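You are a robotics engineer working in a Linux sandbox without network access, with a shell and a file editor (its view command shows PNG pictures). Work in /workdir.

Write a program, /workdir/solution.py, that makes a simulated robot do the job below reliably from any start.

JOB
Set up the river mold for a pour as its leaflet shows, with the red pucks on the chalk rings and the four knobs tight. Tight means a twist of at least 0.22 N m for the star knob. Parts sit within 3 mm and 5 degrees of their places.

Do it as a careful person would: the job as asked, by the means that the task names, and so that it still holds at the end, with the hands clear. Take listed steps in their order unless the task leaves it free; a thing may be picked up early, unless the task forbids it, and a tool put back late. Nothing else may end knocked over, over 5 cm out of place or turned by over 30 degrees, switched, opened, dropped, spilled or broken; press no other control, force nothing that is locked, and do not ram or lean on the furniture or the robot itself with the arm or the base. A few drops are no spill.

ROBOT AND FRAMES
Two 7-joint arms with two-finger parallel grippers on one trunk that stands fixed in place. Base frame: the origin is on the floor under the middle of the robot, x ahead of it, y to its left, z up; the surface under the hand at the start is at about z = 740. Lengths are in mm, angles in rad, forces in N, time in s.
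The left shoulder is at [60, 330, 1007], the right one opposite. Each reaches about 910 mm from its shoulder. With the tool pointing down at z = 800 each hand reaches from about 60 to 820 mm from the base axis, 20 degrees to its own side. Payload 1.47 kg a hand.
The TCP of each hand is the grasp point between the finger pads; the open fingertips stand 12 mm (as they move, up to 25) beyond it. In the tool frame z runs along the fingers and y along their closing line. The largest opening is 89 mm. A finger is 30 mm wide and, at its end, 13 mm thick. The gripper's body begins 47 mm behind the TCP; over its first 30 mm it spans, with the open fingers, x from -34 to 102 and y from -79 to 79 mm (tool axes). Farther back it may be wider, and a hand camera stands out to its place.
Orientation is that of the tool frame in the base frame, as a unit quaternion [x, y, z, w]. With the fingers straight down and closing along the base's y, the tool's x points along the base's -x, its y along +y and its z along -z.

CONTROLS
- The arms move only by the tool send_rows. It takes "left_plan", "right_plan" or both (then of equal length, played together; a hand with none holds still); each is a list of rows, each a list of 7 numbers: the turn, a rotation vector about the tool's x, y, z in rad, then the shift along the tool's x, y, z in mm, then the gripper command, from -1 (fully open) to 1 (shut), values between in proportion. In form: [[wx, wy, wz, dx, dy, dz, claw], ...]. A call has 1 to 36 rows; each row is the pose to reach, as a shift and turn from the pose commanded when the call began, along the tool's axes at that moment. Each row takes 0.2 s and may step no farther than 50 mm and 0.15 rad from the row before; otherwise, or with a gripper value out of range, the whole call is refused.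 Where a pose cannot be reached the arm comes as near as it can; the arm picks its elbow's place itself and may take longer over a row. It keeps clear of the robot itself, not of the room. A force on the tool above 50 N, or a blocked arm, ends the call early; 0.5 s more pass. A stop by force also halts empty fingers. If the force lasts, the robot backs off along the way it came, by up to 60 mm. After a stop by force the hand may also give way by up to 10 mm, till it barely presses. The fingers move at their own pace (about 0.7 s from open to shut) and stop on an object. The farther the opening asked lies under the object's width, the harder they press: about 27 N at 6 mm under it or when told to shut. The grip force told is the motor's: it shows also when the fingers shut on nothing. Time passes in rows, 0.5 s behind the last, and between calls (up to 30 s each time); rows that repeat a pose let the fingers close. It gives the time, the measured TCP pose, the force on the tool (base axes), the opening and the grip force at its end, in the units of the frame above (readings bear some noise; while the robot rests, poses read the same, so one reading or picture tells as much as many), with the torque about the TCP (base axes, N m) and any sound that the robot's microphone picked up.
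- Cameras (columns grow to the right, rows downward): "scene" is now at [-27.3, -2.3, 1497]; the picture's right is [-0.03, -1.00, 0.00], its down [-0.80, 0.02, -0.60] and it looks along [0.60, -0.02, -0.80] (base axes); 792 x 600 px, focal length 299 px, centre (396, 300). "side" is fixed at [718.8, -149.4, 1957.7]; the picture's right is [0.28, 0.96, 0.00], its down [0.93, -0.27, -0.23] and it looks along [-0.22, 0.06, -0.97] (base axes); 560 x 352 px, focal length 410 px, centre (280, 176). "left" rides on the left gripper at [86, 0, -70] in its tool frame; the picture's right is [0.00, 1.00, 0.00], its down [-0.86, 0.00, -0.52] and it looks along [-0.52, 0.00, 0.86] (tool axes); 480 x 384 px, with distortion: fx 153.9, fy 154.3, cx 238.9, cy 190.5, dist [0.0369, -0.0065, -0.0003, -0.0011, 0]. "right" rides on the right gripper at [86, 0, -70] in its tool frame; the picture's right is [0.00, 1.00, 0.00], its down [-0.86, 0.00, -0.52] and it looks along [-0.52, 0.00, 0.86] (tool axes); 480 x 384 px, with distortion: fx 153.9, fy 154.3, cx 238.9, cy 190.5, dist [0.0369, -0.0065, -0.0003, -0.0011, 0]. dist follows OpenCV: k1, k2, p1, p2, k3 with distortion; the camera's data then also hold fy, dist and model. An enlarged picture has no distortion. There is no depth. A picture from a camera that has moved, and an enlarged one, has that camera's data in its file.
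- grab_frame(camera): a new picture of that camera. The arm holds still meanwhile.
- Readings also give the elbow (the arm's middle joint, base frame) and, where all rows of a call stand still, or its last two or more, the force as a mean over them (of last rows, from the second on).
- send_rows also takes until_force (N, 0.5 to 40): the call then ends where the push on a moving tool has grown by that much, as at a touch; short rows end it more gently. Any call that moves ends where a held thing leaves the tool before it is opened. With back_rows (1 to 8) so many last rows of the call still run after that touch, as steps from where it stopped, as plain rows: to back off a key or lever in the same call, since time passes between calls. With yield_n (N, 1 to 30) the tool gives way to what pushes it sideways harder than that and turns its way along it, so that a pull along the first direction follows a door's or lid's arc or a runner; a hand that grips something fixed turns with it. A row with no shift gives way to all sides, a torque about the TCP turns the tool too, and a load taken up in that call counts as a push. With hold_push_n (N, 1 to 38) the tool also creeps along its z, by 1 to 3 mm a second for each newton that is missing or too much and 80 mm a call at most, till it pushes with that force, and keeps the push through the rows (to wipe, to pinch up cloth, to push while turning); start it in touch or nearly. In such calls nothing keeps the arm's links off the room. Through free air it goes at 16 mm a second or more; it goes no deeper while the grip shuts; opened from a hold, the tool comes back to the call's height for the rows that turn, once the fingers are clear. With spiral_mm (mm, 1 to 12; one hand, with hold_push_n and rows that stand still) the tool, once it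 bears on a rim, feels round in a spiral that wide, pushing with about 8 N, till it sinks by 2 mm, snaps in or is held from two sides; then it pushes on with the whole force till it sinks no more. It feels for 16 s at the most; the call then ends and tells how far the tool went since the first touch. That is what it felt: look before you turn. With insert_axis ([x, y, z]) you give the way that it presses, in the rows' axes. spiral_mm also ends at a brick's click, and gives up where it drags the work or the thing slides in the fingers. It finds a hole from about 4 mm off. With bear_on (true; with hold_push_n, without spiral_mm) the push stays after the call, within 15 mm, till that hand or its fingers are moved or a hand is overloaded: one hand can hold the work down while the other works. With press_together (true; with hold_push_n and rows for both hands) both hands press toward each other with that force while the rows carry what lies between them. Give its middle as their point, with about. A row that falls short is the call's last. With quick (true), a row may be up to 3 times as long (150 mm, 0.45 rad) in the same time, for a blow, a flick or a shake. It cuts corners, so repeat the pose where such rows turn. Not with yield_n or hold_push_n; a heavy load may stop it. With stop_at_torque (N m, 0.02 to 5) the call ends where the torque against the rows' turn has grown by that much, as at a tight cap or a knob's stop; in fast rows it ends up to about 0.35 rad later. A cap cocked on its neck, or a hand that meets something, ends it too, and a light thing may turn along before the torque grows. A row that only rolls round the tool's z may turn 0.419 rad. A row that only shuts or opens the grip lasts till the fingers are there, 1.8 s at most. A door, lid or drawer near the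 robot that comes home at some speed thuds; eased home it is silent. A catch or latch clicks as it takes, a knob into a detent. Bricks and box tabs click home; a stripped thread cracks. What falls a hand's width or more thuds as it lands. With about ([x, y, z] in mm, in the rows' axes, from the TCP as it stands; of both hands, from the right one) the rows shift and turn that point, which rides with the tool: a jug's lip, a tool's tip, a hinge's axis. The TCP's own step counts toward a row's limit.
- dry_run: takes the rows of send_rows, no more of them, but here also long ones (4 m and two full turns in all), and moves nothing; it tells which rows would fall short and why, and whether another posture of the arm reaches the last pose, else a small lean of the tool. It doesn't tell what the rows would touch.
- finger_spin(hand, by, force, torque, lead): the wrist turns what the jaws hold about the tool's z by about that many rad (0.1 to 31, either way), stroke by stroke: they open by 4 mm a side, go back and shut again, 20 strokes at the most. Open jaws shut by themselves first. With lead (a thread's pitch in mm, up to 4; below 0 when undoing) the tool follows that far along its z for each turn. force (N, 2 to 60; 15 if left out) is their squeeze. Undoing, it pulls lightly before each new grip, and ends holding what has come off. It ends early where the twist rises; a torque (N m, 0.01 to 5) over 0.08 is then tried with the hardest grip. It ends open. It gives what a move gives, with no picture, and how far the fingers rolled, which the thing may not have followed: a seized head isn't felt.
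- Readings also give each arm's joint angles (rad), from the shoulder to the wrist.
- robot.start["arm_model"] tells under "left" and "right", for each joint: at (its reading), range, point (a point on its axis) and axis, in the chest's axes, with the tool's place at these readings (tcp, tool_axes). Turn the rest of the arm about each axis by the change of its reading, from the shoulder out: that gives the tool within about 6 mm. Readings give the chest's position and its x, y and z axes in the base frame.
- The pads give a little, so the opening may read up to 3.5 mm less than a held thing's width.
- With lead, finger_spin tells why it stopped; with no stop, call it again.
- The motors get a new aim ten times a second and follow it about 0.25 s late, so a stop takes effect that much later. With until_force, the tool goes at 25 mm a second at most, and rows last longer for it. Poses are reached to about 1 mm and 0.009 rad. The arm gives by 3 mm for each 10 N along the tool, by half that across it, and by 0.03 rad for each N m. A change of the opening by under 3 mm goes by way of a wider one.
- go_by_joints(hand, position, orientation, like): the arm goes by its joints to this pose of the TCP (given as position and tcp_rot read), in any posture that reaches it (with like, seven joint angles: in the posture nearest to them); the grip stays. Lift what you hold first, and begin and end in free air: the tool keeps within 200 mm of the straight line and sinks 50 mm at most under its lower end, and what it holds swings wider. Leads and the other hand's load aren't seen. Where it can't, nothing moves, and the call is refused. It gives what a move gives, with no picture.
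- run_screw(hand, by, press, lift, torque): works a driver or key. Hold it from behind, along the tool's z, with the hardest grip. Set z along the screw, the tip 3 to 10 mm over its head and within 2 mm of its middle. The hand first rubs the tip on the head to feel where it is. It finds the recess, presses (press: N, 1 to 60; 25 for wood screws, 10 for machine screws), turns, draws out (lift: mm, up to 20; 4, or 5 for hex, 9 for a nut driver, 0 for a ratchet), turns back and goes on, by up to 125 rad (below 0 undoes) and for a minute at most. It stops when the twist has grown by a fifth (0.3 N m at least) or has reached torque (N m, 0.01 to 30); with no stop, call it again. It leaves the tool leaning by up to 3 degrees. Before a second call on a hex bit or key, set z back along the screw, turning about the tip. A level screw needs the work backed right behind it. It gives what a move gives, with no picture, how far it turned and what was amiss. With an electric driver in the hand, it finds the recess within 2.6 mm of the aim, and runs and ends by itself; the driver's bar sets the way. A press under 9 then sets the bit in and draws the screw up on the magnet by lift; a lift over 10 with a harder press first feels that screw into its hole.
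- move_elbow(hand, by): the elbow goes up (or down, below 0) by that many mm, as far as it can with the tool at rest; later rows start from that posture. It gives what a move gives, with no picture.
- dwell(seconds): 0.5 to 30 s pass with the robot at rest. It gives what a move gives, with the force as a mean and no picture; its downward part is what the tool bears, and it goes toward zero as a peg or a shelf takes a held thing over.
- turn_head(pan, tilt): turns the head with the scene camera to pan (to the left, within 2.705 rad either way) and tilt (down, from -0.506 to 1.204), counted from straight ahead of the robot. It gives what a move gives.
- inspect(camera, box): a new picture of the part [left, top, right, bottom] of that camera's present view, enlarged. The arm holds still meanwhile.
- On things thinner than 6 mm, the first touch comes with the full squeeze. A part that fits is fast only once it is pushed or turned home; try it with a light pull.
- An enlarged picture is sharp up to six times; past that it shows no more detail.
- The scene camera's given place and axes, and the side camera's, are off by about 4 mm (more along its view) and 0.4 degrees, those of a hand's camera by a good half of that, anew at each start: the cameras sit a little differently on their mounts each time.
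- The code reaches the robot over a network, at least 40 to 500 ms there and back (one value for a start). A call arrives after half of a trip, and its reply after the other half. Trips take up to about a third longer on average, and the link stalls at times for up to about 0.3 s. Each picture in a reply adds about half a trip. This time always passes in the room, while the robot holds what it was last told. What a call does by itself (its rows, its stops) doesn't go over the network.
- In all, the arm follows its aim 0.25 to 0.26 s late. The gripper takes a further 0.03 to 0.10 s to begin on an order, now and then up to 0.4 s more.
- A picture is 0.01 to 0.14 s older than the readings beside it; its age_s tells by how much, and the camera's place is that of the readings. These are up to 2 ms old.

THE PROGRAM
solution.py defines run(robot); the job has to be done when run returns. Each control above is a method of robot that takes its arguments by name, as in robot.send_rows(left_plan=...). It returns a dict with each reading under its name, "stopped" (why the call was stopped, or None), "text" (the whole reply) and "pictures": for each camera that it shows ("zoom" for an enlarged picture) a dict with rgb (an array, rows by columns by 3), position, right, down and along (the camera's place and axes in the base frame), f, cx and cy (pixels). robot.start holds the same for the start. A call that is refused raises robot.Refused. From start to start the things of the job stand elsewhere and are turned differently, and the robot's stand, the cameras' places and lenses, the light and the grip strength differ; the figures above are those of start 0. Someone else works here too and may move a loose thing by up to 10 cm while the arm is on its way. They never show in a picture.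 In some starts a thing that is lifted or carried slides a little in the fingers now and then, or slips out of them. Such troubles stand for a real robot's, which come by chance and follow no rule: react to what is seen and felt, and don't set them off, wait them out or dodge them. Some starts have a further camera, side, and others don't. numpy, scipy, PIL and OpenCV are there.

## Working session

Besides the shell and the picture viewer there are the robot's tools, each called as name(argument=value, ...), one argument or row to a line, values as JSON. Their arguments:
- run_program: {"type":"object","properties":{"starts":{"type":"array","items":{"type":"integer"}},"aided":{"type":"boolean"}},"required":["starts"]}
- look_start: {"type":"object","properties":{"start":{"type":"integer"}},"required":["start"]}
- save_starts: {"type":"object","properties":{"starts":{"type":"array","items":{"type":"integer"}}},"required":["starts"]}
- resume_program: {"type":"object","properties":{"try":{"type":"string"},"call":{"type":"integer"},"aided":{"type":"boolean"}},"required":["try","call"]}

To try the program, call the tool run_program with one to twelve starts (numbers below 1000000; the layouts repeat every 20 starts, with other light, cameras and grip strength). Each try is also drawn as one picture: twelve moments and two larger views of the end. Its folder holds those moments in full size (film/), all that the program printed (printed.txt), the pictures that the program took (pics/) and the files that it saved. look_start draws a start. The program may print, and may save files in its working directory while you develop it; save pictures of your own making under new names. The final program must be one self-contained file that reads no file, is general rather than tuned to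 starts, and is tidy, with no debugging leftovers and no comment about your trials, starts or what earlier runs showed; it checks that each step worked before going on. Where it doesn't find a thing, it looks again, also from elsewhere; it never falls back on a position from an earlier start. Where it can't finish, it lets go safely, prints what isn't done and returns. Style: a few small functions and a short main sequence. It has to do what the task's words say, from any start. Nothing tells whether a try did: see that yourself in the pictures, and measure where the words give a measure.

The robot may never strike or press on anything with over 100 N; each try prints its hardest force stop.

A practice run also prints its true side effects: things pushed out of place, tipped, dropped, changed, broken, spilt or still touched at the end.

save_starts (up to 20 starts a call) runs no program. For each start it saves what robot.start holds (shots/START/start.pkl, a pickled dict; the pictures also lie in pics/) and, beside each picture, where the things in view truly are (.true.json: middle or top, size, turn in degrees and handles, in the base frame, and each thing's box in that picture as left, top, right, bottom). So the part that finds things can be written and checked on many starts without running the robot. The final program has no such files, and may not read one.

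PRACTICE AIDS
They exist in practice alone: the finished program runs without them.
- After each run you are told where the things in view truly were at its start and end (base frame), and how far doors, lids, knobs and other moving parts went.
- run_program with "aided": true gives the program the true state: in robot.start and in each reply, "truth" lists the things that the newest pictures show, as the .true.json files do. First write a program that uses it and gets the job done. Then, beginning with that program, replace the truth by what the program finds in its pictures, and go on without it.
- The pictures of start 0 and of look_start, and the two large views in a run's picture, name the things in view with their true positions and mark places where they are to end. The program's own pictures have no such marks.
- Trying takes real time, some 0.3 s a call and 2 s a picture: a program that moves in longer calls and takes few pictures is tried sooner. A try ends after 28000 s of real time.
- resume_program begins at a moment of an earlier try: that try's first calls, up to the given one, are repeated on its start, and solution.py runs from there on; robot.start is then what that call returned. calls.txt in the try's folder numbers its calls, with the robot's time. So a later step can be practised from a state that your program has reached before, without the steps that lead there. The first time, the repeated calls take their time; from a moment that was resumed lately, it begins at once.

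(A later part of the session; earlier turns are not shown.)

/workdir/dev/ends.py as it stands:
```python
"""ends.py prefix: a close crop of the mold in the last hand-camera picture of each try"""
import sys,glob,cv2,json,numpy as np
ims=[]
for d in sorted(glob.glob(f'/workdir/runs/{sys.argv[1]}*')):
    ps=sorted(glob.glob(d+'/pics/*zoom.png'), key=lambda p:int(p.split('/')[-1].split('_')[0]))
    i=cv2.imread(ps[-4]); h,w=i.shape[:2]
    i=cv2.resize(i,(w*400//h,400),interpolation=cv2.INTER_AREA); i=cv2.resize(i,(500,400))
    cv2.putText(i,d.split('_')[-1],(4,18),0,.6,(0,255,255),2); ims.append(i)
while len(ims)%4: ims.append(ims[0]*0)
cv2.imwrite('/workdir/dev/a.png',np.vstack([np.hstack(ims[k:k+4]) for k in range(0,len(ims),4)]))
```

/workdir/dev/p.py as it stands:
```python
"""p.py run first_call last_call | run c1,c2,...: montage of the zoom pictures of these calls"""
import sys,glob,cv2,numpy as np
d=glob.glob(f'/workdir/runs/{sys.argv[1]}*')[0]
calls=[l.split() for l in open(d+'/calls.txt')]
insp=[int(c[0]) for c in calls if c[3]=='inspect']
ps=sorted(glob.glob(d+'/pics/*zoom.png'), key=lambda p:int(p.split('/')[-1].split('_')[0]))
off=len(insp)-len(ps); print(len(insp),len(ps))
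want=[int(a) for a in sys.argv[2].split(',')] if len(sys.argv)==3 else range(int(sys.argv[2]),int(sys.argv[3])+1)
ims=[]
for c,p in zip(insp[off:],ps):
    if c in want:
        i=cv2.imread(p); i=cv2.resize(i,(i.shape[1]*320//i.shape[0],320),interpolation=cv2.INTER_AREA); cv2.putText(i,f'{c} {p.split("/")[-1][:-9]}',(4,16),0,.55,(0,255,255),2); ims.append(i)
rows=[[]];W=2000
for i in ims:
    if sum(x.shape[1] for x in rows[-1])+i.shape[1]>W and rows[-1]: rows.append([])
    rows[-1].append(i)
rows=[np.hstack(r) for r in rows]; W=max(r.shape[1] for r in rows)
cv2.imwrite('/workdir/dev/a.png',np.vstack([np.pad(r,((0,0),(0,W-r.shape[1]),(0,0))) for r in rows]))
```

View /workdir/dev/a.png

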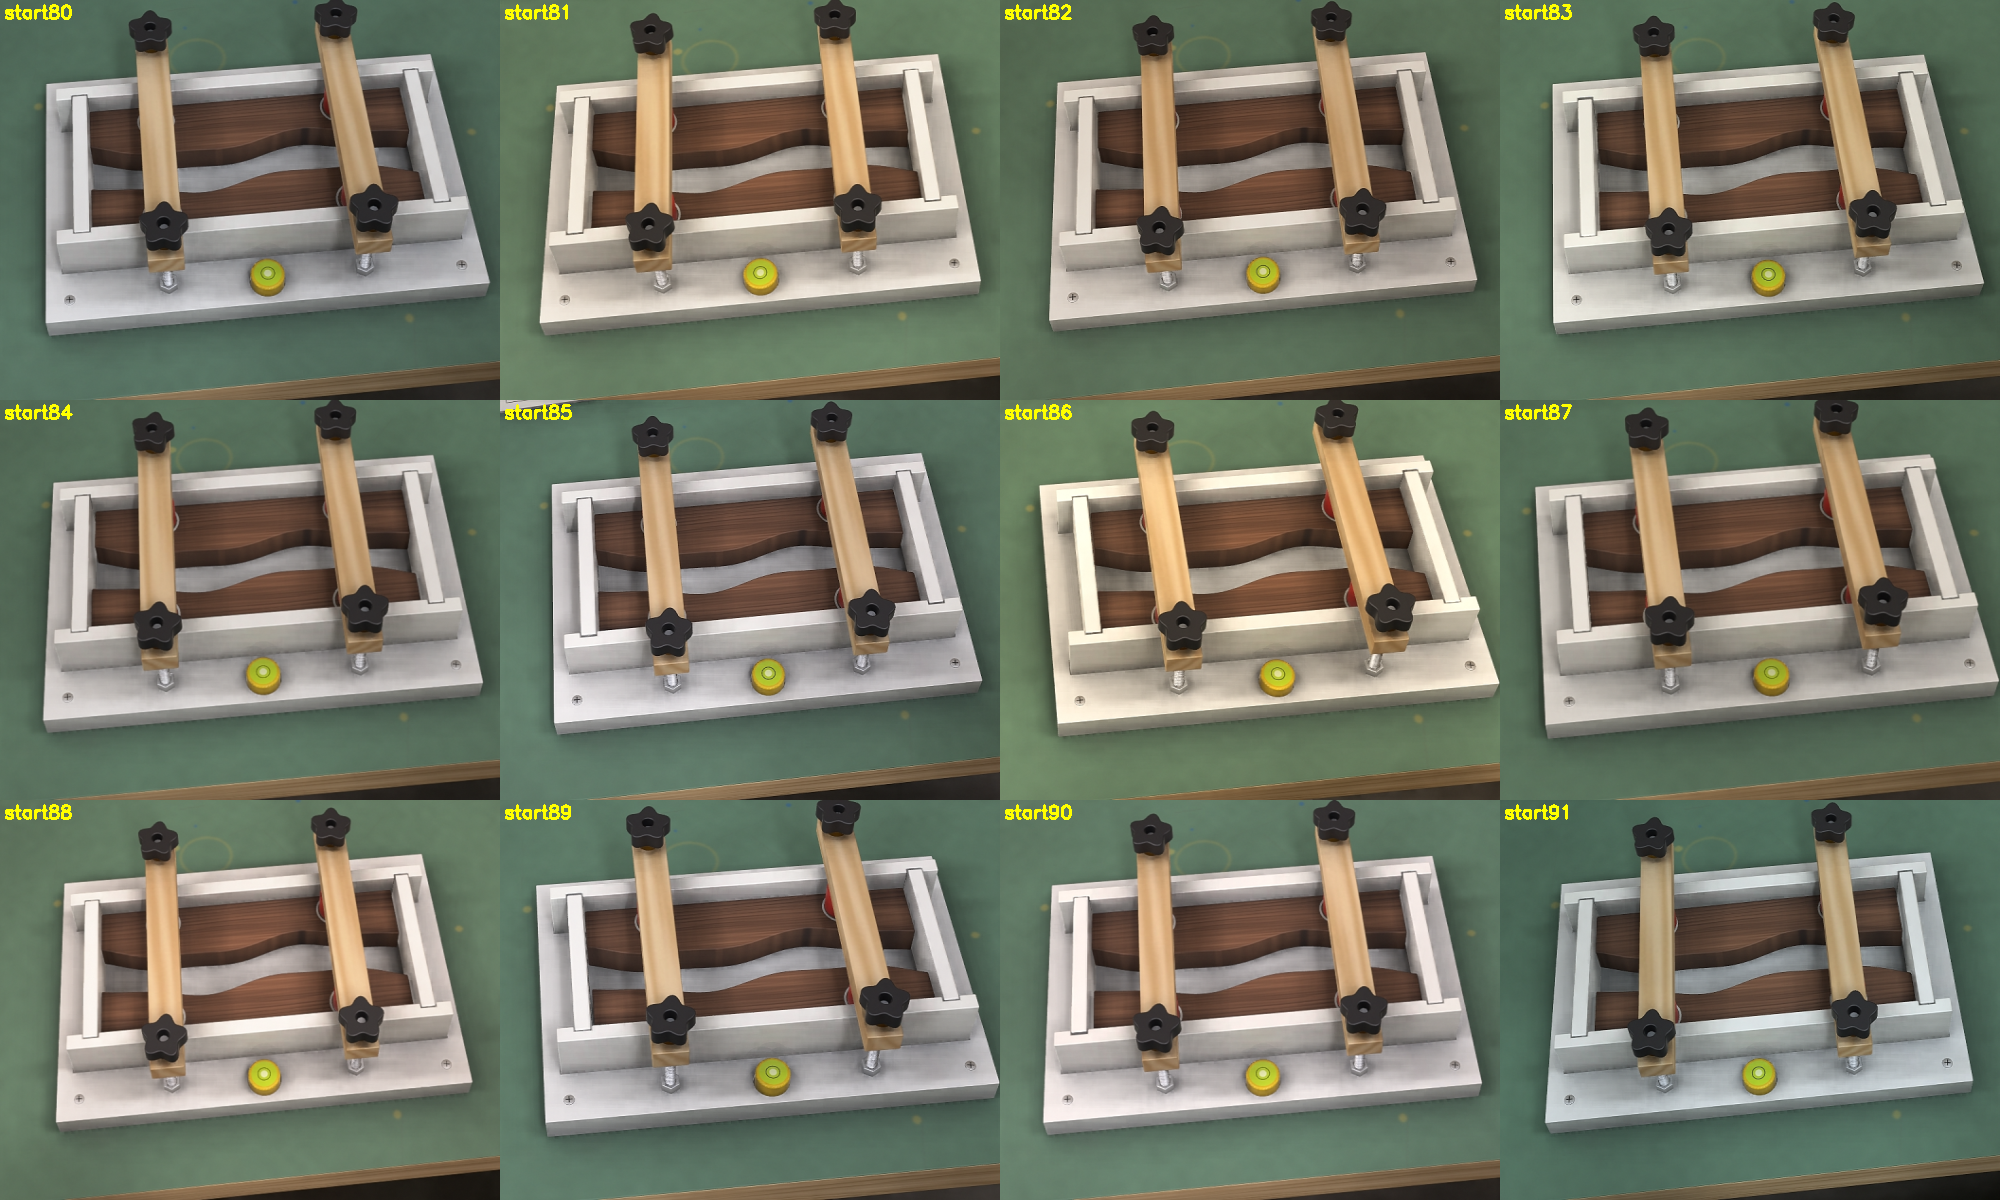

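run_program(
  starts=[92,93,94,95,96,97,98,99,112,113,115,117],
)

```text
start 92: the program ran to its end; ended at 2103 s after 888 calls; force stops 0; side effects: none; picture: runs/032_start92/film.png
truly, at the start (base frame, mm): long mold wall middle [424.0, 73.0, 762.0], turned -89.0 degrees; short mold wall middle [624.0, 273.0, 762.0], turned -158.0 degrees; walnut slab middle [568.0, -294.0, 751.0], turned 5.0 degrees; clamp bar middle [641.0, -496.0, 748.0], turned -77.0 degrees; long mold wall middle [605.0, 187.0, 762.0], turned 0.0 degrees; short mold wall middle [547.0, 124.0, 762.0], turned 118.0 degrees; walnut slab middle [676.0, -409.0, 751.0], turned 178.0 degrees; clamp bar middle [583.0, -575.0, 748.0], turned 82.0 degrees; hold-down puck middle [758.0, 79.0, 751.0], turned 67.0 degrees; hold-down puck middle [688.0, 129.0, 751.0], turned -29.0 degrees; hold-down puck middle [497.0, 289.0, 751.0], turned 145.0 degrees; hold-down puck middle [755.0, 367.0, 751.0], turned -25.0 degrees; bubble level middle [508.0, 357.0, 747.0], turned 25.0 degrees; star knob middle [789.0, 298.0, 750.0], turned -140.0 degrees; star knob middle [699.0, 36.0, 750.0], turned -61.0 degrees; star knob middle [425.0, -186.0, 750.0], turned -166.0 degrees
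truly, at the end (base frame, mm): long mold wall middle [499.0, -80.0, 775.0], turned -90.0 degrees; short mold wall middle [566.0, 57.0, 775.0], turned 90.0 degrees; walnut slab middle [602.0, -79.0, 770.0], turned 90.0 degrees; clamp bar middle [565.0, -4.0, 811.0], turned -90.0 degrees; long mold wall middle [631.0, -80.0, 775.0], turned 90.0 degrees; short mold wall middle [565.0, -216.0, 775.0], turned 90.0 degrees; walnut slab middle [528.0, -81.0, 770.0], turned -90.0 degrees; clamp bar middle [566.0, -154.0, 811.0], turned 90.0 degrees; hold-down puck middle [610.0, -155.0, 792.0], turned 36.0 degrees; hold-down puck middle [520.0, -5.0, 792.0], turned -48.0 degrees; hold-down puck middle [610.0, -5.0, 792.0], turned 115.0 degrees; hold-down puck middle [521.0, -155.0, 792.0], turned -75.0 degrees; bubble level middle [472.0, -80.0, 761.0], turned -26.0 degrees; star knob middle [655.0, -5.0, 829.0], turned 135.0 degrees; star knob middle [475.0, -155.0, 829.0], turned -80.0 degrees; star knob middle [475.0, -5.0, 829.0], turned -11.0 degrees
Trying again with a short wall: a short wall does not go into its place.

start 93: the program ran to its end; ended at 1702 s after 716 calls; force stops 0; side effects: none; picture: runs/032_start93/film.png
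truly, at the start (base frame, mm): long mold wall middle [533.0, 95.0, 762.0], turned 4.0 degrees; short mold wall middle [425.0, 193.0, 762.0], turned -86.0 degrees; walnut slab middle [540.0, -347.0, 751.0], turned -5.0 degrees; clamp bar middle [528.0, -510.0, 748.0], turned -91.0 degrees; long mold wall middle [495.0, 154.0, 762.0], turned -2.0 degrees; short mold wall middle [669.0, 36.0, 762.0], turned 85.0 degrees; walnut slab middle [531.0, -439.0, 751.0], turned -180.0 degrees; clamp bar middle [594.0, -620.0, 748.0], turned 118.0 degrees; hold-down puck middle [366.0, 371.0, 751.0], turned -25.0 degrees; hold-down puck middle [652.0, 259.0, 751.0], turned -85.0 degrees; hold-down puck middle [360.0, 254.0, 751.0], turned -160.0 degrees; hold-down puck middle [425.0, 302.0, 751.0], turned 42.0 degrees; bubble level middle [528.0, 322.0, 747.0], turned 138.0 degrees; star knob middle [334.0, 23.0, 750.0], turned -143.0 degrees; star knob middle [633.0, -51.0, 750.0], turned 122.0 degrees; star knob middle [336.0, -72.0, 750.0], turned 155.0 degrees
truly, at the end (base frame, mm): long mold wall middle [531.0, -130.0, 775.0], turned 90.0 degrees; short mold wall middle [466.0, 7.0, 775.0], turned -90.0 degrees; walnut slab middle [501.0, -131.0, 770.0], turned 90.0 degrees; clamp bar middle [466.0, -205.0, 811.0], turned -90.0 degrees; long mold wall middle [399.0, -130.0, 775.0], turned -90.0 degrees; short mold wall middle [466.0, -266.0, 775.0], turned 90.0 degrees; walnut slab middle [429.0, -129.0, 770.0], turned -90.0 degrees; clamp bar middle [466.0, -54.0, 811.0], turned -90.0 degrees; hold-down puck middle [420.0, -203.0, 792.0], turned -75.0 degrees; hold-down puck middle [510.0, -56.0, 792.0], turned -98.0 degrees; hold-down puck middle [508.0, -205.0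, 792.0], turned 151.0 degrees; hold-down puck middle [420.0, -55.0, 792.0], turned 3.0 degrees; bubble level middle [372.0, -130.0, 761.0], turned 87.0 degrees; star knob middle [555.0, -55.0, 829.0], turned -153.0 degrees; star knob middle [555.0, -205.0, 829.0], turned 61.0 degrees; star knob middle [375.0, -205.0, 829.0], turned 132.0 degrees

start 94: the program ran to its end; ended at 2124 s after 821 calls; force stops 0; side effects: none; picture: runs/032_start94/film.png
truly, at the start (base frame, mm): long mold wall middle [590.0, 79.0, 762.0], turned 7.0 degrees; short mold wall middle [393.0, 278.0, 762.0], turned 170.0 degrees; walnut slab middle [597.0, -327.0, 751.0], turned -3.0 degrees; clamp bar middle [495.0, -520.0, 748.0], turned -90.0 degrees; long mold wall middle [555.0, 137.0, 762.0], turned 0.0 degrees; short mold wall middle [735.0, 194.0, 762.0], turned -75.0 degrees; walnut slab middle [598.0, -432.0, 751.0], turned 2.0 degrees; clamp bar middle [593.0, -650.0, 748.0], turned -25.0 degrees; hold-down puck middle [381.0, 10.0, 751.0], turned 102.0 degrees; hold-down puck middle [651.0, 253.0, 751.0], turned 168.0 degrees; hold-down puck middle [512.0, 183.0, 751.0], turned 24.0 degrees; hold-down puck middle [449.0, 177.0, 751.0], turned -116.0 degrees; bubble level middle [577.0, 297.0, 747.0], turned -113.0 degrees; star knob middle [377.0, -54.0, 750.0], turned -131.0 degrees; star knob middle [656.0, -256.0, 750.0], turned -161.0 degrees; star knob middle [664.0, -53.0, 750.0], turned -11.0 degrees
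truly, at the end (base frame, mm): long mold wall middle [581.0, -130.0, 775.0], turned 90.0 degrees; short mold wall middle [516.0, 6.0, 775.0], turned 90.0 degrees; walnut slab middle [478.0, -130.0, 770.0], turned -90.0 degrees; clamp bar middle [515.0, -205.0, 811.0], turned -90.0 degrees; long mold wall middle [449.0, -130.0, 775.0], turned -90.0 degrees; short mold wall middle [516.0, -266.0, 775.0], turned -90.0 degrees; walnut slab middle [551.0, -130.0, 770.0], turned 90.0 degrees; clamp bar middle [515.0, -55.0, 811.0], turned 90.0 degrees; hold-down puck middle [470.0, -206.0, 792.0], turned -78.0 degrees; hold-down puck middle [469.0, -56.0, 792.0], turned 129.0 degrees; hold-down puck middle [559.0, -54.0, 792.0], turned 4.0 degrees; hold-down puck middle [560.0, -206.0, 792.0], turned -155.0 degrees; bubble level middle [422.0, -129.0, 761.0], turned -163.0 degrees; star knob middle [425.0, -205.0, 829.0], turned 63.0 degrees; star knob middle [425.0, -55.0, 829.0], turned -154.0 degrees; star knob middle [605.0, -55.0, 829.0], turned -3.0 degrees
Trying again with a slab: stopped in row 4 (right hand): the held thing left the tool; the commanded pose is now the measured one.
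Trying again with a slab: stopped in row 1 (right hand): the held thing left the tool; the commanded pose is now the measured one.
Trying again with a knob: stopped in row 1 (right hand): the held thing left the tool; the commanded pose is now the measured one.

start 95: the program ran to its end; ended at 2019 s after 894 calls; force stops 0; side effects: none; picture: runs/032_start95/film.png
truly, at the start (base frame, mm): long mold wall middle [679.0, 173.0, 762.0], turned 14.0 degrees; short mold wall middle [432.0, -208.0, 762.0], turned 13.0 degrees; walnut slab middle [581.0, -426.0, 751.0], turned -175.0 degrees; clamp bar middle [659.0, -602.0, 748.0], turned 99.0 degrees; long mold wall middle [590.0, 97.0, 762.0], turned 4.0 degrees; short mold wall middle [583.0, 291.0, 762.0], turned 95.0 degrees; walnut slab middle [600.0, -504.0, 751.0], turned -180.0 degrees; clamp bar middle [522.0, -689.0, 748.0], turned -104.0 degrees; hold-down puck middle [622.0, 10.0, 751.0], turned -145.0 degrees; hold-down puck middle [437.0, 287.0, 751.0], turned 68.0 degrees; hold-down puck middle [484.0, 312.0, 751.0], turned -83.0 degrees; hold-down puck middle [861.0, 33.0, 751.0], turned -112.0 degrees; bubble level middle [438.0, 183.0, 747.0], turned 24.0 degrees; star knob middle [735.0, -45.0, 750.0], turned -6.0 degrees; star knob middle [717.0, -192.0, 750.0], turned 24.0 degrees; star knob middle [733.0, -123.0, 750.0], turned 5.0 degrees
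truly, at the end (base frame, mm): long mold wall middle [631.0, -180.0, 775.0], turned 90.0 degrees; short mold wall middle [565.0, -316.0, 775.0], turned 90.0 degrees; walnut slab middle [602.0, -178.0, 770.0], turned 90.0 degrees; clamp bar middle [565.0, -105.0, 811.0], turned 90.0 degrees; long mold wall middle [499.0, -180.0, 775.0], turned -90.0 degrees; short mold wall middle [565.0, -44.0, 775.0], turned 90.0 degrees; walnut slab middle [528.0, -179.0, 770.0], turned -90.0 degrees; clamp bar middle [564.0, -255.0, 811.0], turned -90.0 degrees; hold-down puck middle [520.0, -254.0, 792.0], turned 125.0 degrees; hold-down puck middle [610.0, -104.0, 792.0], turned 38.0 degrees; hold-down puck middle [520.0, -105.0, 792.0], turned -122.0 degrees; hold-down puck middle [610.0, -254.0, 792.0], turned -163.0 degrees; bubble level middle [473.0, -180.0, 761.0], turned -6.0 degrees; star knob middle [655.0, -105.0, 829.0], turned -82.0 degrees; star knob middle [655.0, -255.0, 829.0], turned -13.0 degrees; star knob middle [475.0, -105.0, 829.0], turned -10.0 degrees
Trying again with a short wall: a short wall does not go into its place.

start 96: the program ran to its end; ended at 1564 s after 692 calls; force stops 0; side effects: none; picture: runs/032_start96/film.png
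truly, at the start (base frame, mm): long mold wall middle [514.0, 194.0, 762.0], turned -6.0 degrees; short mold wall middle [385.0, 432.0, 762.0], turned 47.0 degrees; walnut slab middle [587.0, -271.0, 751.0], turned 173.0 degrees; clamp bar middle [589.0, -542.0, 748.0], turned 96.0 degrees; long mold wall middle [528.0, 244.0, 762.0], turned 3.0 degrees; short mold wall middle [626.0, 414.0, 762.0], turned -33.0 degrees; walnut slab middle [523.0, -394.0, 751.0], turned 178.0 degrees; clamp bar middle [461.0, -477.0, 748.0], turned -84.0 degrees; hold-down puck middle [589.0, 309.0, 751.0], turned -112.0 degrees; hold-down puck middle [523.0, 374.0, 751.0], turned -2.0 degrees; hold-down puck middle [328.0, 325.0, 751.0], turned -14.0 degrees; hold-down puck middle [476.0, 330.0, 751.0], turned 178.0 degrees; bubble level middle [671.0, 103.0, 747.0], turned 96.0 degrees; star knob middle [612.0, 99.0, 750.0], turned 88.0 degrees; star knob middle [649.0, 28.0, 750.0], turned -9.0 degrees; star knob middle [645.0, -47.0, 750.0], turned -68.0 degrees
truly, at the end (base frame, mm): long mold wall middle [399.0, -30.0, 775.0], turned -90.0 degrees; short mold wall middle [465.0, 107.0, 775.0], turned 90.0 degrees; walnut slab middle [502.0, -30.0, 770.0], turned 90.0 degrees; clamp bar middle [466.0, 45.0, 811.0], turned 90.0 degrees; long mold wall middle [531.0, -30.0, 775.0], turned 90.0 degrees; short mold wall middle [465.0, -166.0, 775.0], turned -90.0 degrees; walnut slab middle [428.0, -30.0, 770.0], turned -90.0 degrees; clamp bar middle [465.0, -105.0, 811.0], turned -90.0 degrees; hold-down puck middle [510.0, 45.0, 792.0], turned -132.0 degrees; hold-down puck middle [509.0, -104.0, 792.0], turned -51.0 degrees; hold-down puck middle [420.0, -105.0, 792.0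], turned -63.0 degrees; hold-down puck middle [421.0, 45.0, 792.0], turned 138.0 degrees; bubble level middle [372.0, -29.0, 761.0], turned 106.0 degrees; star knob middle [555.0, -105.0, 829.0], turned 64.0 degrees; star knob middle [375.0, -105.0, 829.0], turned -79.0 degrees; star knob middle [555.0, 45.0, 829.0], turned -78.0 degrees

start 97: the program ran to its end; ended at 1914 s after 720 calls; force stops 0; side effects: none; picture: runs/032_start97/film.png
truly, at the start (base frame, mm): long mold wall middle [532.0, 91.0, 762.0], turned -2.0 degrees; short mold wall middle [509.0, 203.0, 762.0], turned -107.0 degrees; walnut slab middle [490.0, -390.0, 751.0], turned -179.0 degrees; clamp bar middle [527.0, -522.0, 748.0], turned -89.0 degrees; long mold wall middle [555.0, 137.0, 762.0], turned 0.0 degrees; short mold wall middle [545.0, 301.0, 762.0], turned 151.0 degrees; walnut slab middle [587.0, -457.0, 751.0], turned 179.0 degrees; clamp bar middle [475.0, -640.0, 748.0], turned 123.0 degrees; hold-down puck middle [428.0, 279.0, 751.0], turned -170.0 degrees; hold-down puck middle [461.0, 340.0, 751.0], turned 125.0 degrees; hold-down puck middle [630.0, 226.0, 751.0], turned 99.0 degrees; hold-down puck middle [393.0, 218.0, 751.0], turned -41.0 degrees; bubble level middle [396.0, 351.0, 747.0], turned 128.0 degrees; star knob middle [652.0, -54.0, 750.0], turned 130.0 degrees; star knob middle [697.0, -297.0, 750.0], turned 135.0 degrees; star knob middle [702.0, -148.0, 750.0], turned 85.0 degrees
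truly, at the end (base frame, mm): long mold wall middle [581.0, -130.0, 775.0], turned 90.0 degrees; short mold wall middle [515.0, -266.0, 775.0], turned -90.0 degrees; walnut slab middle [552.0, -129.0, 770.0], turned 90.0 degrees; clamp bar middle [515.0, -206.0, 811.0], turned -90.0 degrees; long mold wall middle [449.0, -130.0, 775.0], turned -90.0 degrees; short mold wall middle [515.0, 6.0, 775.0], turned 90.0 degrees; walnut slab middle [479.0, -131.0, 770.0], turned -90.0 degrees; clamp bar middle [515.0, -54.0, 811.0], turned -90.0 degrees; hold-down puck middle [561.0, -55.0, 792.0], turned 159.0 degrees; hold-down puck middle [560.0, -204.0, 792.0], turned 65.0 degrees; hold-down puck middle [471.0, -55.0, 792.0], turned 68.0 degrees; hold-down puck middle [472.0, -205.0, 792.0], turned -81.0 degrees; bubble level middle [423.0, -130.0, 761.0], turned 88.0 degrees; star knob middle [605.0, -205.0, 829.0], turned 62.0 degrees; star knob middle [605.0, -55.0, 829.0], turned 136.0 degrees; star knob middle [425.0, -205.0, 829.0], turned 67.0 degrees

start 98: the program ran to its end; ended at 1780 s after 823 calls; force stops 0; side effects: none; picture: runs/032_start98/film.png
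truly, at the start (base frame, mm): long mold wall middle [538.0, 165.0, 762.0], turned -8.0 degrees; short mold wall middle [412.0, 292.0, 762.0], turned -76.0 degrees; walnut slab middle [508.0, -273.0, 751.0], turned -5.0 degrees; clamp bar middle [457.0, -428.0, 748.0], turned -93.0 degrees; long mold wall middle [483.0, 225.0, 762.0], turned -1.0 degrees; short mold wall middle [359.0, 484.0, 762.0], turned -176.0 degrees; walnut slab middle [615.0, -357.0, 751.0], turned 0.0 degrees; clamp bar middle [486.0, -506.0, 748.0], turned -81.0 degrees; hold-down puck middle [527.0, 367.0, 751.0], turned -129.0 degrees; hold-down puck middle [322.0, 381.0, 751.0], turned -70.0 degrees; hold-down puck middle [431.0, 381.0, 751.0], turned 122.0 degrees; hold-down puck middle [377.0, 350.0, 751.0], turned 25.0 degrees; bubble level middle [604.0, 417.0, 747.0], turned -4.0 degrees; star knob middle [704.0, 306.0, 750.0], turned 153.0 degrees; star knob middle [594.0, 325.0, 750.0], turned -12.0 degrees; star knob middle [653.0, -156.0, 750.0], turned -146.0 degrees
truly, at the end (base frame, mm): long mold wall middle [531.0, -30.0, 775.0], turned 90.0 degrees; short mold wall middle [465.0, 106.0, 775.0], turned -90.0 degrees; walnut slab middle [502.0, -29.0, 770.0], turned 90.0 degrees; clamp bar middle [466.0, -105.0, 811.0], turned -90.0 degrees; long mold wall middle [399.0, -30.0, 775.0], turned -90.0 degrees; short mold wall middle [465.0, -166.0, 775.0], turned 90.0 degrees; walnut slab middle [429.0, -31.0, 770.0], turned -90.0 degrees; clamp bar middle [465.0, 46.0, 811.0], turned -90.0 degrees; hold-down puck middle [509.0, -104.0, 792.0], turned -179.0 degrees; hold-down puck middle [420.0, 44.0, 792.0], turned -120.0 degrees; hold-down puck middle [420.0,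 -106.0, 792.0], turned 62.0 degrees; hold-down puck middle [510.0, 46.0, 792.0], turned -15.0 degrees; bubble level middle [372.0, -30.0, 761.0], turned -64.0 degrees; star knob middle [555.0, -105.0, 829.0], turned 67.0 degrees; star knob middle [375.0, 45.0, 829.0], turned -76.0 degrees; star knob middle [375.0, -105.0, 829.0], turned -151.0 degrees
Trying again with a long wall: a long wall is not where it was.

start 99: the program ran to its end; ended at 1621 s after 788 calls; force stops 0; side effects: none; picture: runs/032_start99/film.png
truly, at the start (base frame, mm): long mold wall middle [479.0, 160.0, 762.0], turned 1.0 degrees; short mold wall middle [586.0, 452.0, 762.0], turned -92.0 degrees; walnut slab middle [462.0, -276.0, 751.0], turned 0.0 degrees; clamp bar middle [438.0, -433.0, 748.0], turned -84.0 degrees; long mold wall middle [505.0, 237.0, 762.0], turned 0.0 degrees; short mold wall middle [624.0, 365.0, 762.0], turned 91.0 degrees; walnut slab middle [455.0, -356.0, 751.0], turned 176.0 degrees; clamp bar middle [555.0, -502.0, 748.0], turned -88.0 degrees; hold-down puck middle [495.0, 327.0, 751.0], turned 53.0 degrees; hold-down puck middle [380.0, 312.0, 751.0], turned -44.0 degrees; hold-down puck middle [322.0, 105.0, 751.0], turned 23.0 degrees; hold-down puck middle [483.0, 199.0, 751.0], turned -167.0 degrees; bubble level middle [514.0, 397.0, 747.0], turned -148.0 degrees; star knob middle [700.0, 134.0, 750.0], turned 1.0 degrees; star knob middle [605.0, -61.0, 750.0], turned 104.0 degrees; star knob middle [669.0, -130.0, 750.0], turned -90.0 degrees
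truly, at the end (base frame, mm): long mold wall middle [531.0, -30.0, 775.0], turned 90.0 degrees; short mold wall middle [466.0, -166.0, 775.0], turned -90.0 degrees; walnut slab middle [501.0, -29.0, 770.0], turned 90.0 degrees; clamp bar middle [464.0, -104.0, 811.0], turned -90.0 degrees; long mold wall middle [399.0, -30.0, 775.0], turned -90.0 degrees; short mold wall middle [466.0, 106.0, 775.0], turned 90.0 degrees; walnut slab middle [429.0, -31.0, 770.0], turned -90.0 degrees; clamp bar middle [464.0, 46.0, 811.0], turned -90.0 degrees; hold-down puck middle [420.0, -105.0, 792.0], turned 11.0 degrees; hold-down puck middle [509.0, -105.0, 792.0], turned -84.0 degrees; hold-down puck middle [509.0, 46.0, 792.0], turned 3.0 degrees; hold-down puck middle [420.0, 45.0, 792.0], turned 172.0 degrees; bubble level middle [372.0, -30.0, 761.0], turned 153.0 degrees; star knob middle [375.0, -105.0, 829.0], turned -81.0 degrees; star knob middle [555.0, 45.0, 829.0], turned 68.0 degrees; star knob middle [375.0, 45.0, 829.0], turned -84.0 degrees

start 112: the program ran to its end; ended at 1720 s after 862 calls; force stops 0; side effects: none; picture: runs/032_start112/film.png
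truly, at the start (base frame, mm): long mold wall middle [424.0, 73.0, 762.0], turned -89.0 degrees; short mold wall middle [624.0, 273.0, 762.0], turned -158.0 degrees; walnut slab middle [568.0, -294.0, 751.0], turned 5.0 degrees; clamp bar middle [641.0, -496.0, 748.0], turned -77.0 degrees; long mold wall middle [605.0, 187.0, 762.0], turned 0.0 degrees; short mold wall middle [547.0, 124.0, 762.0], turned 118.0 degrees; walnut slab middle [676.0, -409.0, 751.0], turned 178.0 degrees; clamp bar middle [583.0, -575.0, 748.0], turned 82.0 degrees; hold-down puck middle [758.0, 79.0, 751.0], turned 67.0 degrees; hold-down puck middle [688.0, 129.0, 751.0], turned -29.0 degrees; hold-down puck middle [497.0, 289.0, 751.0], turned 145.0 degrees; hold-down puck middle [755.0, 367.0, 751.0], turned -25.0 degrees; bubble level middle [508.0, 357.0, 747.0], turned 25.0 degrees; star knob middle [789.0, 298.0, 750.0], turned -140.0 degrees; star knob middle [699.0, 36.0, 750.0], turned -61.0 degrees; star knob middle [425.0, -186.0, 750.0], turned -166.0 degrees
truly, at the end (base frame, mm): long mold wall middle [499.0, -80.0, 775.0], turned -90.0 degrees; short mold wall middle [565.0, 56.0, 775.0], turned 90.0 degrees; walnut slab middle [601.0, -79.0, 770.0], turned 90.0 degrees; clamp bar middle [566.0, -5.0, 811.0], turned -90.0 degrees; long mold wall middle [631.0, -80.0, 775.0], turned 90.0 degrees; short mold wall middle [565.0, -216.0, 775.0], turned 90.0 degrees; walnut slab middle [528.0, -81.0, 770.0], turned -90.0 degrees; clamp bar middle [565.0, -155.0, 811.0], turned 90.0 degrees; hold-down puck middle [608.0, -154.0, 792.0], turned 37.0 degrees; hold-down puck middle [521.0, -156.0, 792.0], turned -59.0 degrees; hold-down puck middle [520.0, -6.0, 792.0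], turned 115.0 degrees; hold-down puck middle [610.0, -4.0, 792.0], turned -55.0 degrees; bubble level middle [472.0, -80.0, 761.0], turned -25.0 degrees; star knob middle [655.0, -5.0, 829.0], turned 136.0 degrees; star knob middle [475.0, -155.0, 829.0], turned -82.0 degrees; star knob middle [475.0, -5.0, 829.0], turned -8.0 degrees
Trying again with a short wall: a short wall does not go into its place.

start 113: the program ran to its end; ended at 1716 s after 731 calls; force stops 0; side effects: none; picture: runs/032_start113/film.png
truly, at the start (base frame, mm): long mold wall middle [533.0, 95.0, 762.0], turned 4.0 degrees; short mold wall middle [425.0, 193.0, 762.0], turned -86.0 degrees; walnut slab middle [540.0, -347.0, 751.0], turned -5.0 degrees; clamp bar middle [528.0, -510.0, 748.0], turned -91.0 degrees; long mold wall middle [495.0, 154.0, 762.0], turned -2.0 degrees; short mold wall middle [669.0, 36.0, 762.0], turned 85.0 degrees; walnut slab middle [531.0, -439.0, 751.0], turned -180.0 degrees; clamp bar middle [594.0, -620.0, 748.0], turned 118.0 degrees; hold-down puck middle [366.0, 371.0, 751.0], turned -25.0 degrees; hold-down puck middle [652.0, 259.0, 751.0], turned -85.0 degrees; hold-down puck middle [360.0, 254.0, 751.0], turned -160.0 degrees; hold-down puck middle [425.0, 302.0, 751.0], turned 42.0 degrees; bubble level middle [528.0, 322.0, 747.0], turned 138.0 degrees; star knob middle [334.0, 23.0, 750.0], turned -143.0 degrees; star knob middle [633.0, -51.0, 750.0], turned 122.0 degrees; star knob middle [336.0, -72.0, 750.0], turned 155.0 degrees
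truly, at the end (base frame, mm): long mold wall middle [531.0, -130.0, 775.0], turned 90.0 degrees; short mold wall middle [465.0, 6.0, 775.0], turned -90.0 degrees; walnut slab middle [501.0, -129.0, 770.0], turned 90.0 degrees; clamp bar middle [466.0, -205.0, 811.0], turned -90.0 degrees; long mold wall middle [399.0, -130.0, 775.0], turned -90.0 degrees; short mold wall middle [465.0, -266.0, 775.0], turned 90.0 degrees; walnut slab middle [428.0, -129.0, 770.0], turned -90.0 degrees; clamp bar middle [465.0, -55.0, 811.0], turned -90.0 degrees; hold-down puck middle [509.0, -54.0, 792.0], turned -84.0 degrees; hold-down puck middle [421.0, -205.0, 792.0], turned -135.0 degrees; hold-down puck middle [509.0, -205.0, 792.0], turned 171.0 degrees; hold-down puck middle [421.0, -55.0, 792.0], turned 8.0 degrees; bubble level middle [372.0, -130.0, 761.0], turned 87.0 degrees; star knob middle [555.0, -55.0, 829.0], turned -155.0 degrees; star knob middle [555.0, -205.0, 829.0], turned 61.0 degrees; star knob middle [375.0, -205.0, 829.0], turned 133.0 degrees
Trying again with a puck: stopped (right hand): the held thing left the tool; the commanded pose is now the measured one.

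start 115: the program ran to its end; ended at 2116 s after 1019 calls; force stops 0; side effects: none; picture: runs/032_start115/film.png
truly, at the start (base frame, mm): long mold wall middle [679.0, 173.0, 762.0], turned 14.0 degrees; short mold wall middle [432.0, -208.0, 762.0], turned 13.0 degrees; walnut slab middle [581.0, -426.0, 751.0], turned -175.0 degrees; clamp bar middle [659.0, -602.0, 748.0], turned 99.0 degrees; long mold wall middle [590.0, 97.0, 762.0], turned 4.0 degrees; short mold wall middle [583.0, 291.0, 762.0], turned 95.0 degrees; walnut slab middle [600.0, -504.0, 751.0], turned -180.0 degrees; clamp bar middle [522.0, -689.0, 748.0], turned -104.0 degrees; hold-down puck middle [622.0, 10.0, 751.0], turned -145.0 degrees; hold-down puck middle [437.0, 287.0, 751.0], turned 68.0 degrees; hold-down puck middle [484.0, 312.0, 751.0], turned -83.0 degrees; hold-down puck middle [861.0, 33.0, 751.0], turned -112.0 degrees; bubble level middle [438.0, 183.0, 747.0], turned 24.0 degrees; star knob middle [735.0, -45.0, 750.0], turned -6.0 degrees; star knob middle [717.0, -192.0, 750.0], turned 24.0 degrees; star knob middle [733.0, -123.0, 750.0], turned 5.0 degrees
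truly, at the end (base frame, mm): long mold wall middle [499.0, -180.0, 775.0], turned 90.0 degrees; short mold wall middle [565.0, -316.0, 775.0], turned -90.0 degrees; walnut slab middle [601.0, -180.0, 770.0], turned 90.0 degrees; clamp bar middle [566.0, -105.0, 811.0], turned 90.0 degrees; long mold wall middle [631.0, -180.0, 775.0], turned 90.0 degrees; short mold wall middle [565.0, -44.0, 775.0], turned 90.0 degrees; walnut slab middle [528.0, -180.0, 770.0], turned -90.0 degrees; clamp bar middle [565.0, -255.0, 811.0], turned -90.0 degrees; hold-down puck middle [519.0, -256.0, 792.0], turned 125.0 degrees; hold-down puck middle [609.0, -105.0, 792.0], turned 87.0 degrees; hold-down puck middle [520.0, -105.0, 792.0], turned -123.0 degrees; hold-down puck middle [610.0, -256.0, 792.0], turned 119.0 degrees; bubble level middle [472.0, -179.0, 761.0], turned -9.0 degrees; star knob middle [655.0, -105.0, 829.0], turned -83.0 degrees; star knob middle [655.0, -255.0, 829.0], turned -7.0 degrees; star knob middle [475.0, -105.0, 829.0], turned -10.0 degrees
Trying again with a long wall: stopped (left hand): the held thing left the tool; the commanded pose is now the measured one.
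Trying again with a long wall: a long wall is not where it was.

start 117: the program ran to its end; ended at 2386 s after 1082 calls; force stops 0; side effects: none; picture: runs/032_start117/film.png
truly, at the start (base frame, mm): long mold wall middle [532.0, 91.0, 762.0], turned -2.0 degrees; short mold wall middle [509.0, 203.0, 762.0], turned -107.0 degrees; walnut slab middle [490.0, -390.0, 751.0], turned -179.0 degrees; clamp bar middle [527.0, -522.0, 748.0], turned -89.0 degrees; long mold wall middle [555.0, 137.0, 762.0], turned 0.0 degrees; short mold wall middle [545.0, 301.0, 762.0], turned 151.0 degrees; walnut slab middle [587.0, -457.0, 751.0], turned 179.0 degrees; clamp bar middle [475.0, -640.0, 748.0], turned 123.0 degrees; hold-down puck middle [428.0, 279.0, 751.0], turned -170.0 degrees; hold-down puck middle [461.0, 340.0, 751.0], turned 125.0 degrees; hold-down puck middle [630.0, 226.0, 751.0], turned 99.0 degrees; hold-down puck middle [393.0, 218.0, 751.0], turned -41.0 degrees; bubble level middle [396.0, 351.0, 747.0], turned 128.0 degrees; star knob middle [652.0, -54.0, 750.0], turned 130.0 degrees; star knob middle [697.0, -297.0, 750.0], turned 135.0 degrees; star knob middle [702.0, -148.0, 750.0], turned 85.0 degrees
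truly, at the end (base frame, mm): long mold wall middle [581.0, -130.0, 775.0], turned 90.0 degrees; short mold wall middle [515.0, 6.0, 775.0], turned -90.0 degrees; walnut slab middle [551.0, -129.0, 770.0], turned 90.0 degrees; clamp bar middle [514.0, -205.0, 811.0], turned -90.0 degrees; long mold wall middle [449.0, -130.0, 775.0], turned -90.0 degrees; short mold wall middle [515.0, -266.0, 775.0], turned 90.0 degrees; walnut slab middle [479.0, -130.0, 770.0], turned -90.0 degrees; clamp bar middle [514.0, -54.0, 811.0], turned -90.0 degrees; hold-down puck middle [560.0, -205.0, 792.0], turned 153.0 degrees; hold-down puck middle [560.0, -53.0, 792.0], turned 101.0 degrees; hold-down puck middle [470.0, -54.0, 792.0], turned 69.0 degrees; hold-down puck middle [472.0, -205.0, 792.0], turned -81.0 degrees; bubble level middle [422.0, -130.0, 761.0], turned 88.0 degrees; star knob middle [605.0, -205.0, 829.0], turned 63.0 degrees; star knob middle [605.0, -55.0, 829.0], turned 135.0 degrees; star knob middle [425.0, -205.0, 829.0], turned 70.0 degrees
Trying again with a short wall: a short wall does not go into its place.
Trying again with a short wall: stopped in row 2 (left hand): the held thing left the tool; the commanded pose is now the measured one.
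Trying again with a short wall: stopped (right hand): the held thing left the tool; the commanded pose is now the measured one.
Trying again with a knob: stopped in row 4 (right hand): the held thing left the tool; the commanded pose is now the measured one.
```

```bash
cd /workdir; python3 dev/ends.py 032; cp dev/a.png dev/ends032.png
```

```text
(no output)
```

View /workdir/dev/ends032.png

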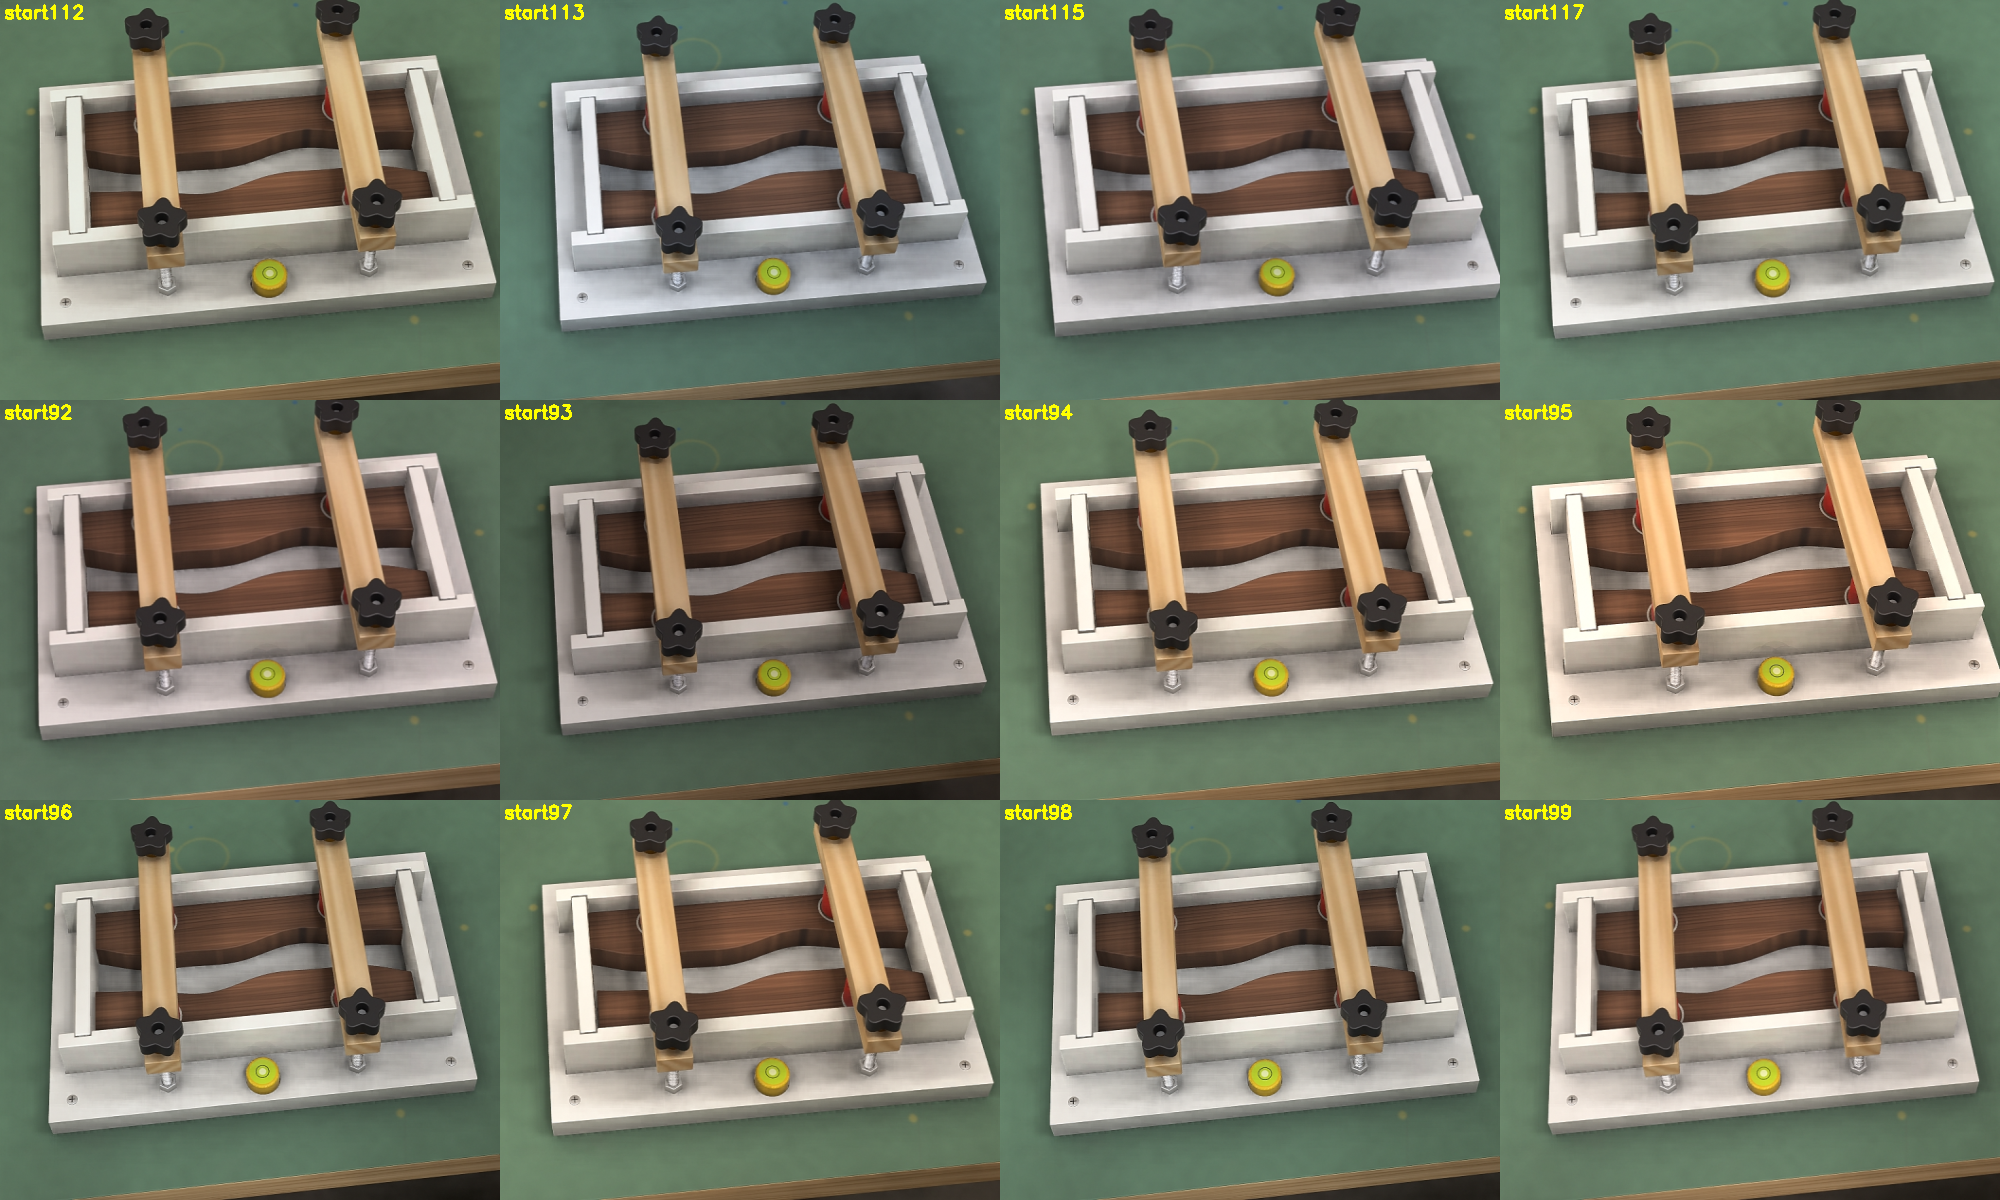

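```bash
cd /workdir; python3 - <<'E'
import glob
for r in ['032_start112','032_start92','032_start95']:
    calls=[l.split() for l in open(f'runs/{r}/calls.txt')]
    s=''.join({'inspect':'i','send_rows':'r','go_by_joints':'G','finger_spin':'F'}.get(c[3],'?') for c in calls)
    print(r)
    for k in range(0,400,100): print(k+1, s[k:k+100])
E
```

```text
032_start112
1 ??GGGiiiGGiGiGiGiGGGGiGiGiGiGGiiiiGGririrrrrrGiiiriiiriiiriiiriiirrriiirGririrrrrrGiiiriiiriiiriiiri
101 iirrriiirGGGGririrrrrrGiiiriiiriiirrriiirGGGGririrrrrrGiiiriiiriiiriiiriiiriiiriiiriiiriiiriiiriiiri
201 iiriiiriiiriiiriiiriiiriiiriiirGiiiriiiriiirrrrGGGGiGiGGiiiiGGririrrrrrGiiiriiiriiirrriiirGGGririrrr
301 rrGiiiriiiriiirrriiirGrrirrriiiirGririrrrrrGiiiriiiriiirrriiirGrrirrriiiirGrrirrriiiirGiGiGGiiiiGGri
032_start92
1 ??GGGiiiGGiGiGiGiGGGGiGiGiGiGGiiiiGGririrrrrrGiiiriiiriiirrriiirGririrrrrrGiiiriiiriiiriiiriiirrriii
101 rGGGGririrrrrrGiiiriiiriiiriiiriiirrriiirGGGGririrrrrrGiiiriiiriiiriiiriiiriiiriiiriiiriiiriiiriiiri
201 iiriiiriiiriiiriiiriiiriiiriiirGGiiiriiiriiirrrrGGGGGiGiGGiiiiGGririrrrrrGiiiriiiriiiriiiriiiriiirii
301 iriiiriiirrriiirGGGririrrrrrGiiiriiiriiirrriiirGrrirrriiiirGririrrrrrGiiiriiiriiirrriiirGrrirrriiiir
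032_start95
1 ??GGGiiiGGiGiGiGiGGGGiGiGiGiGGiiiiGGririrrrrrGiiiriiiriiirrriiirGririrrrrrGiiiriiiriiirrriiirGGGGrir
101 irrrrrGiiiriiiriiirrriiirGGGririrrrrrGiiiriiiriiiriiiriiiriiiriiiriiiriiiriiiriiiriiiriiiriiiriiirii
201 iriiiriiiriiirGiiiriiiriiirrrrGGGGiGiGGiiiiGririrrrrrGiiiriiiriiiriiiriiiriiiriiirrriiirGGGririrrrrr
301 GiiiriiiriiirrriiirGririrrrrrGiiiriiiriiirrriiirGrrirrriiiirGririrrrrrGiiiriiiriiirrriiirGrrirrriiii
```

```bash
cd /workdir; python3 dev/p.py 032_start112 156,157,160,161,164,165,168,169,172,173,176,177,228,229,254,256,257
```

```text
427 427
```

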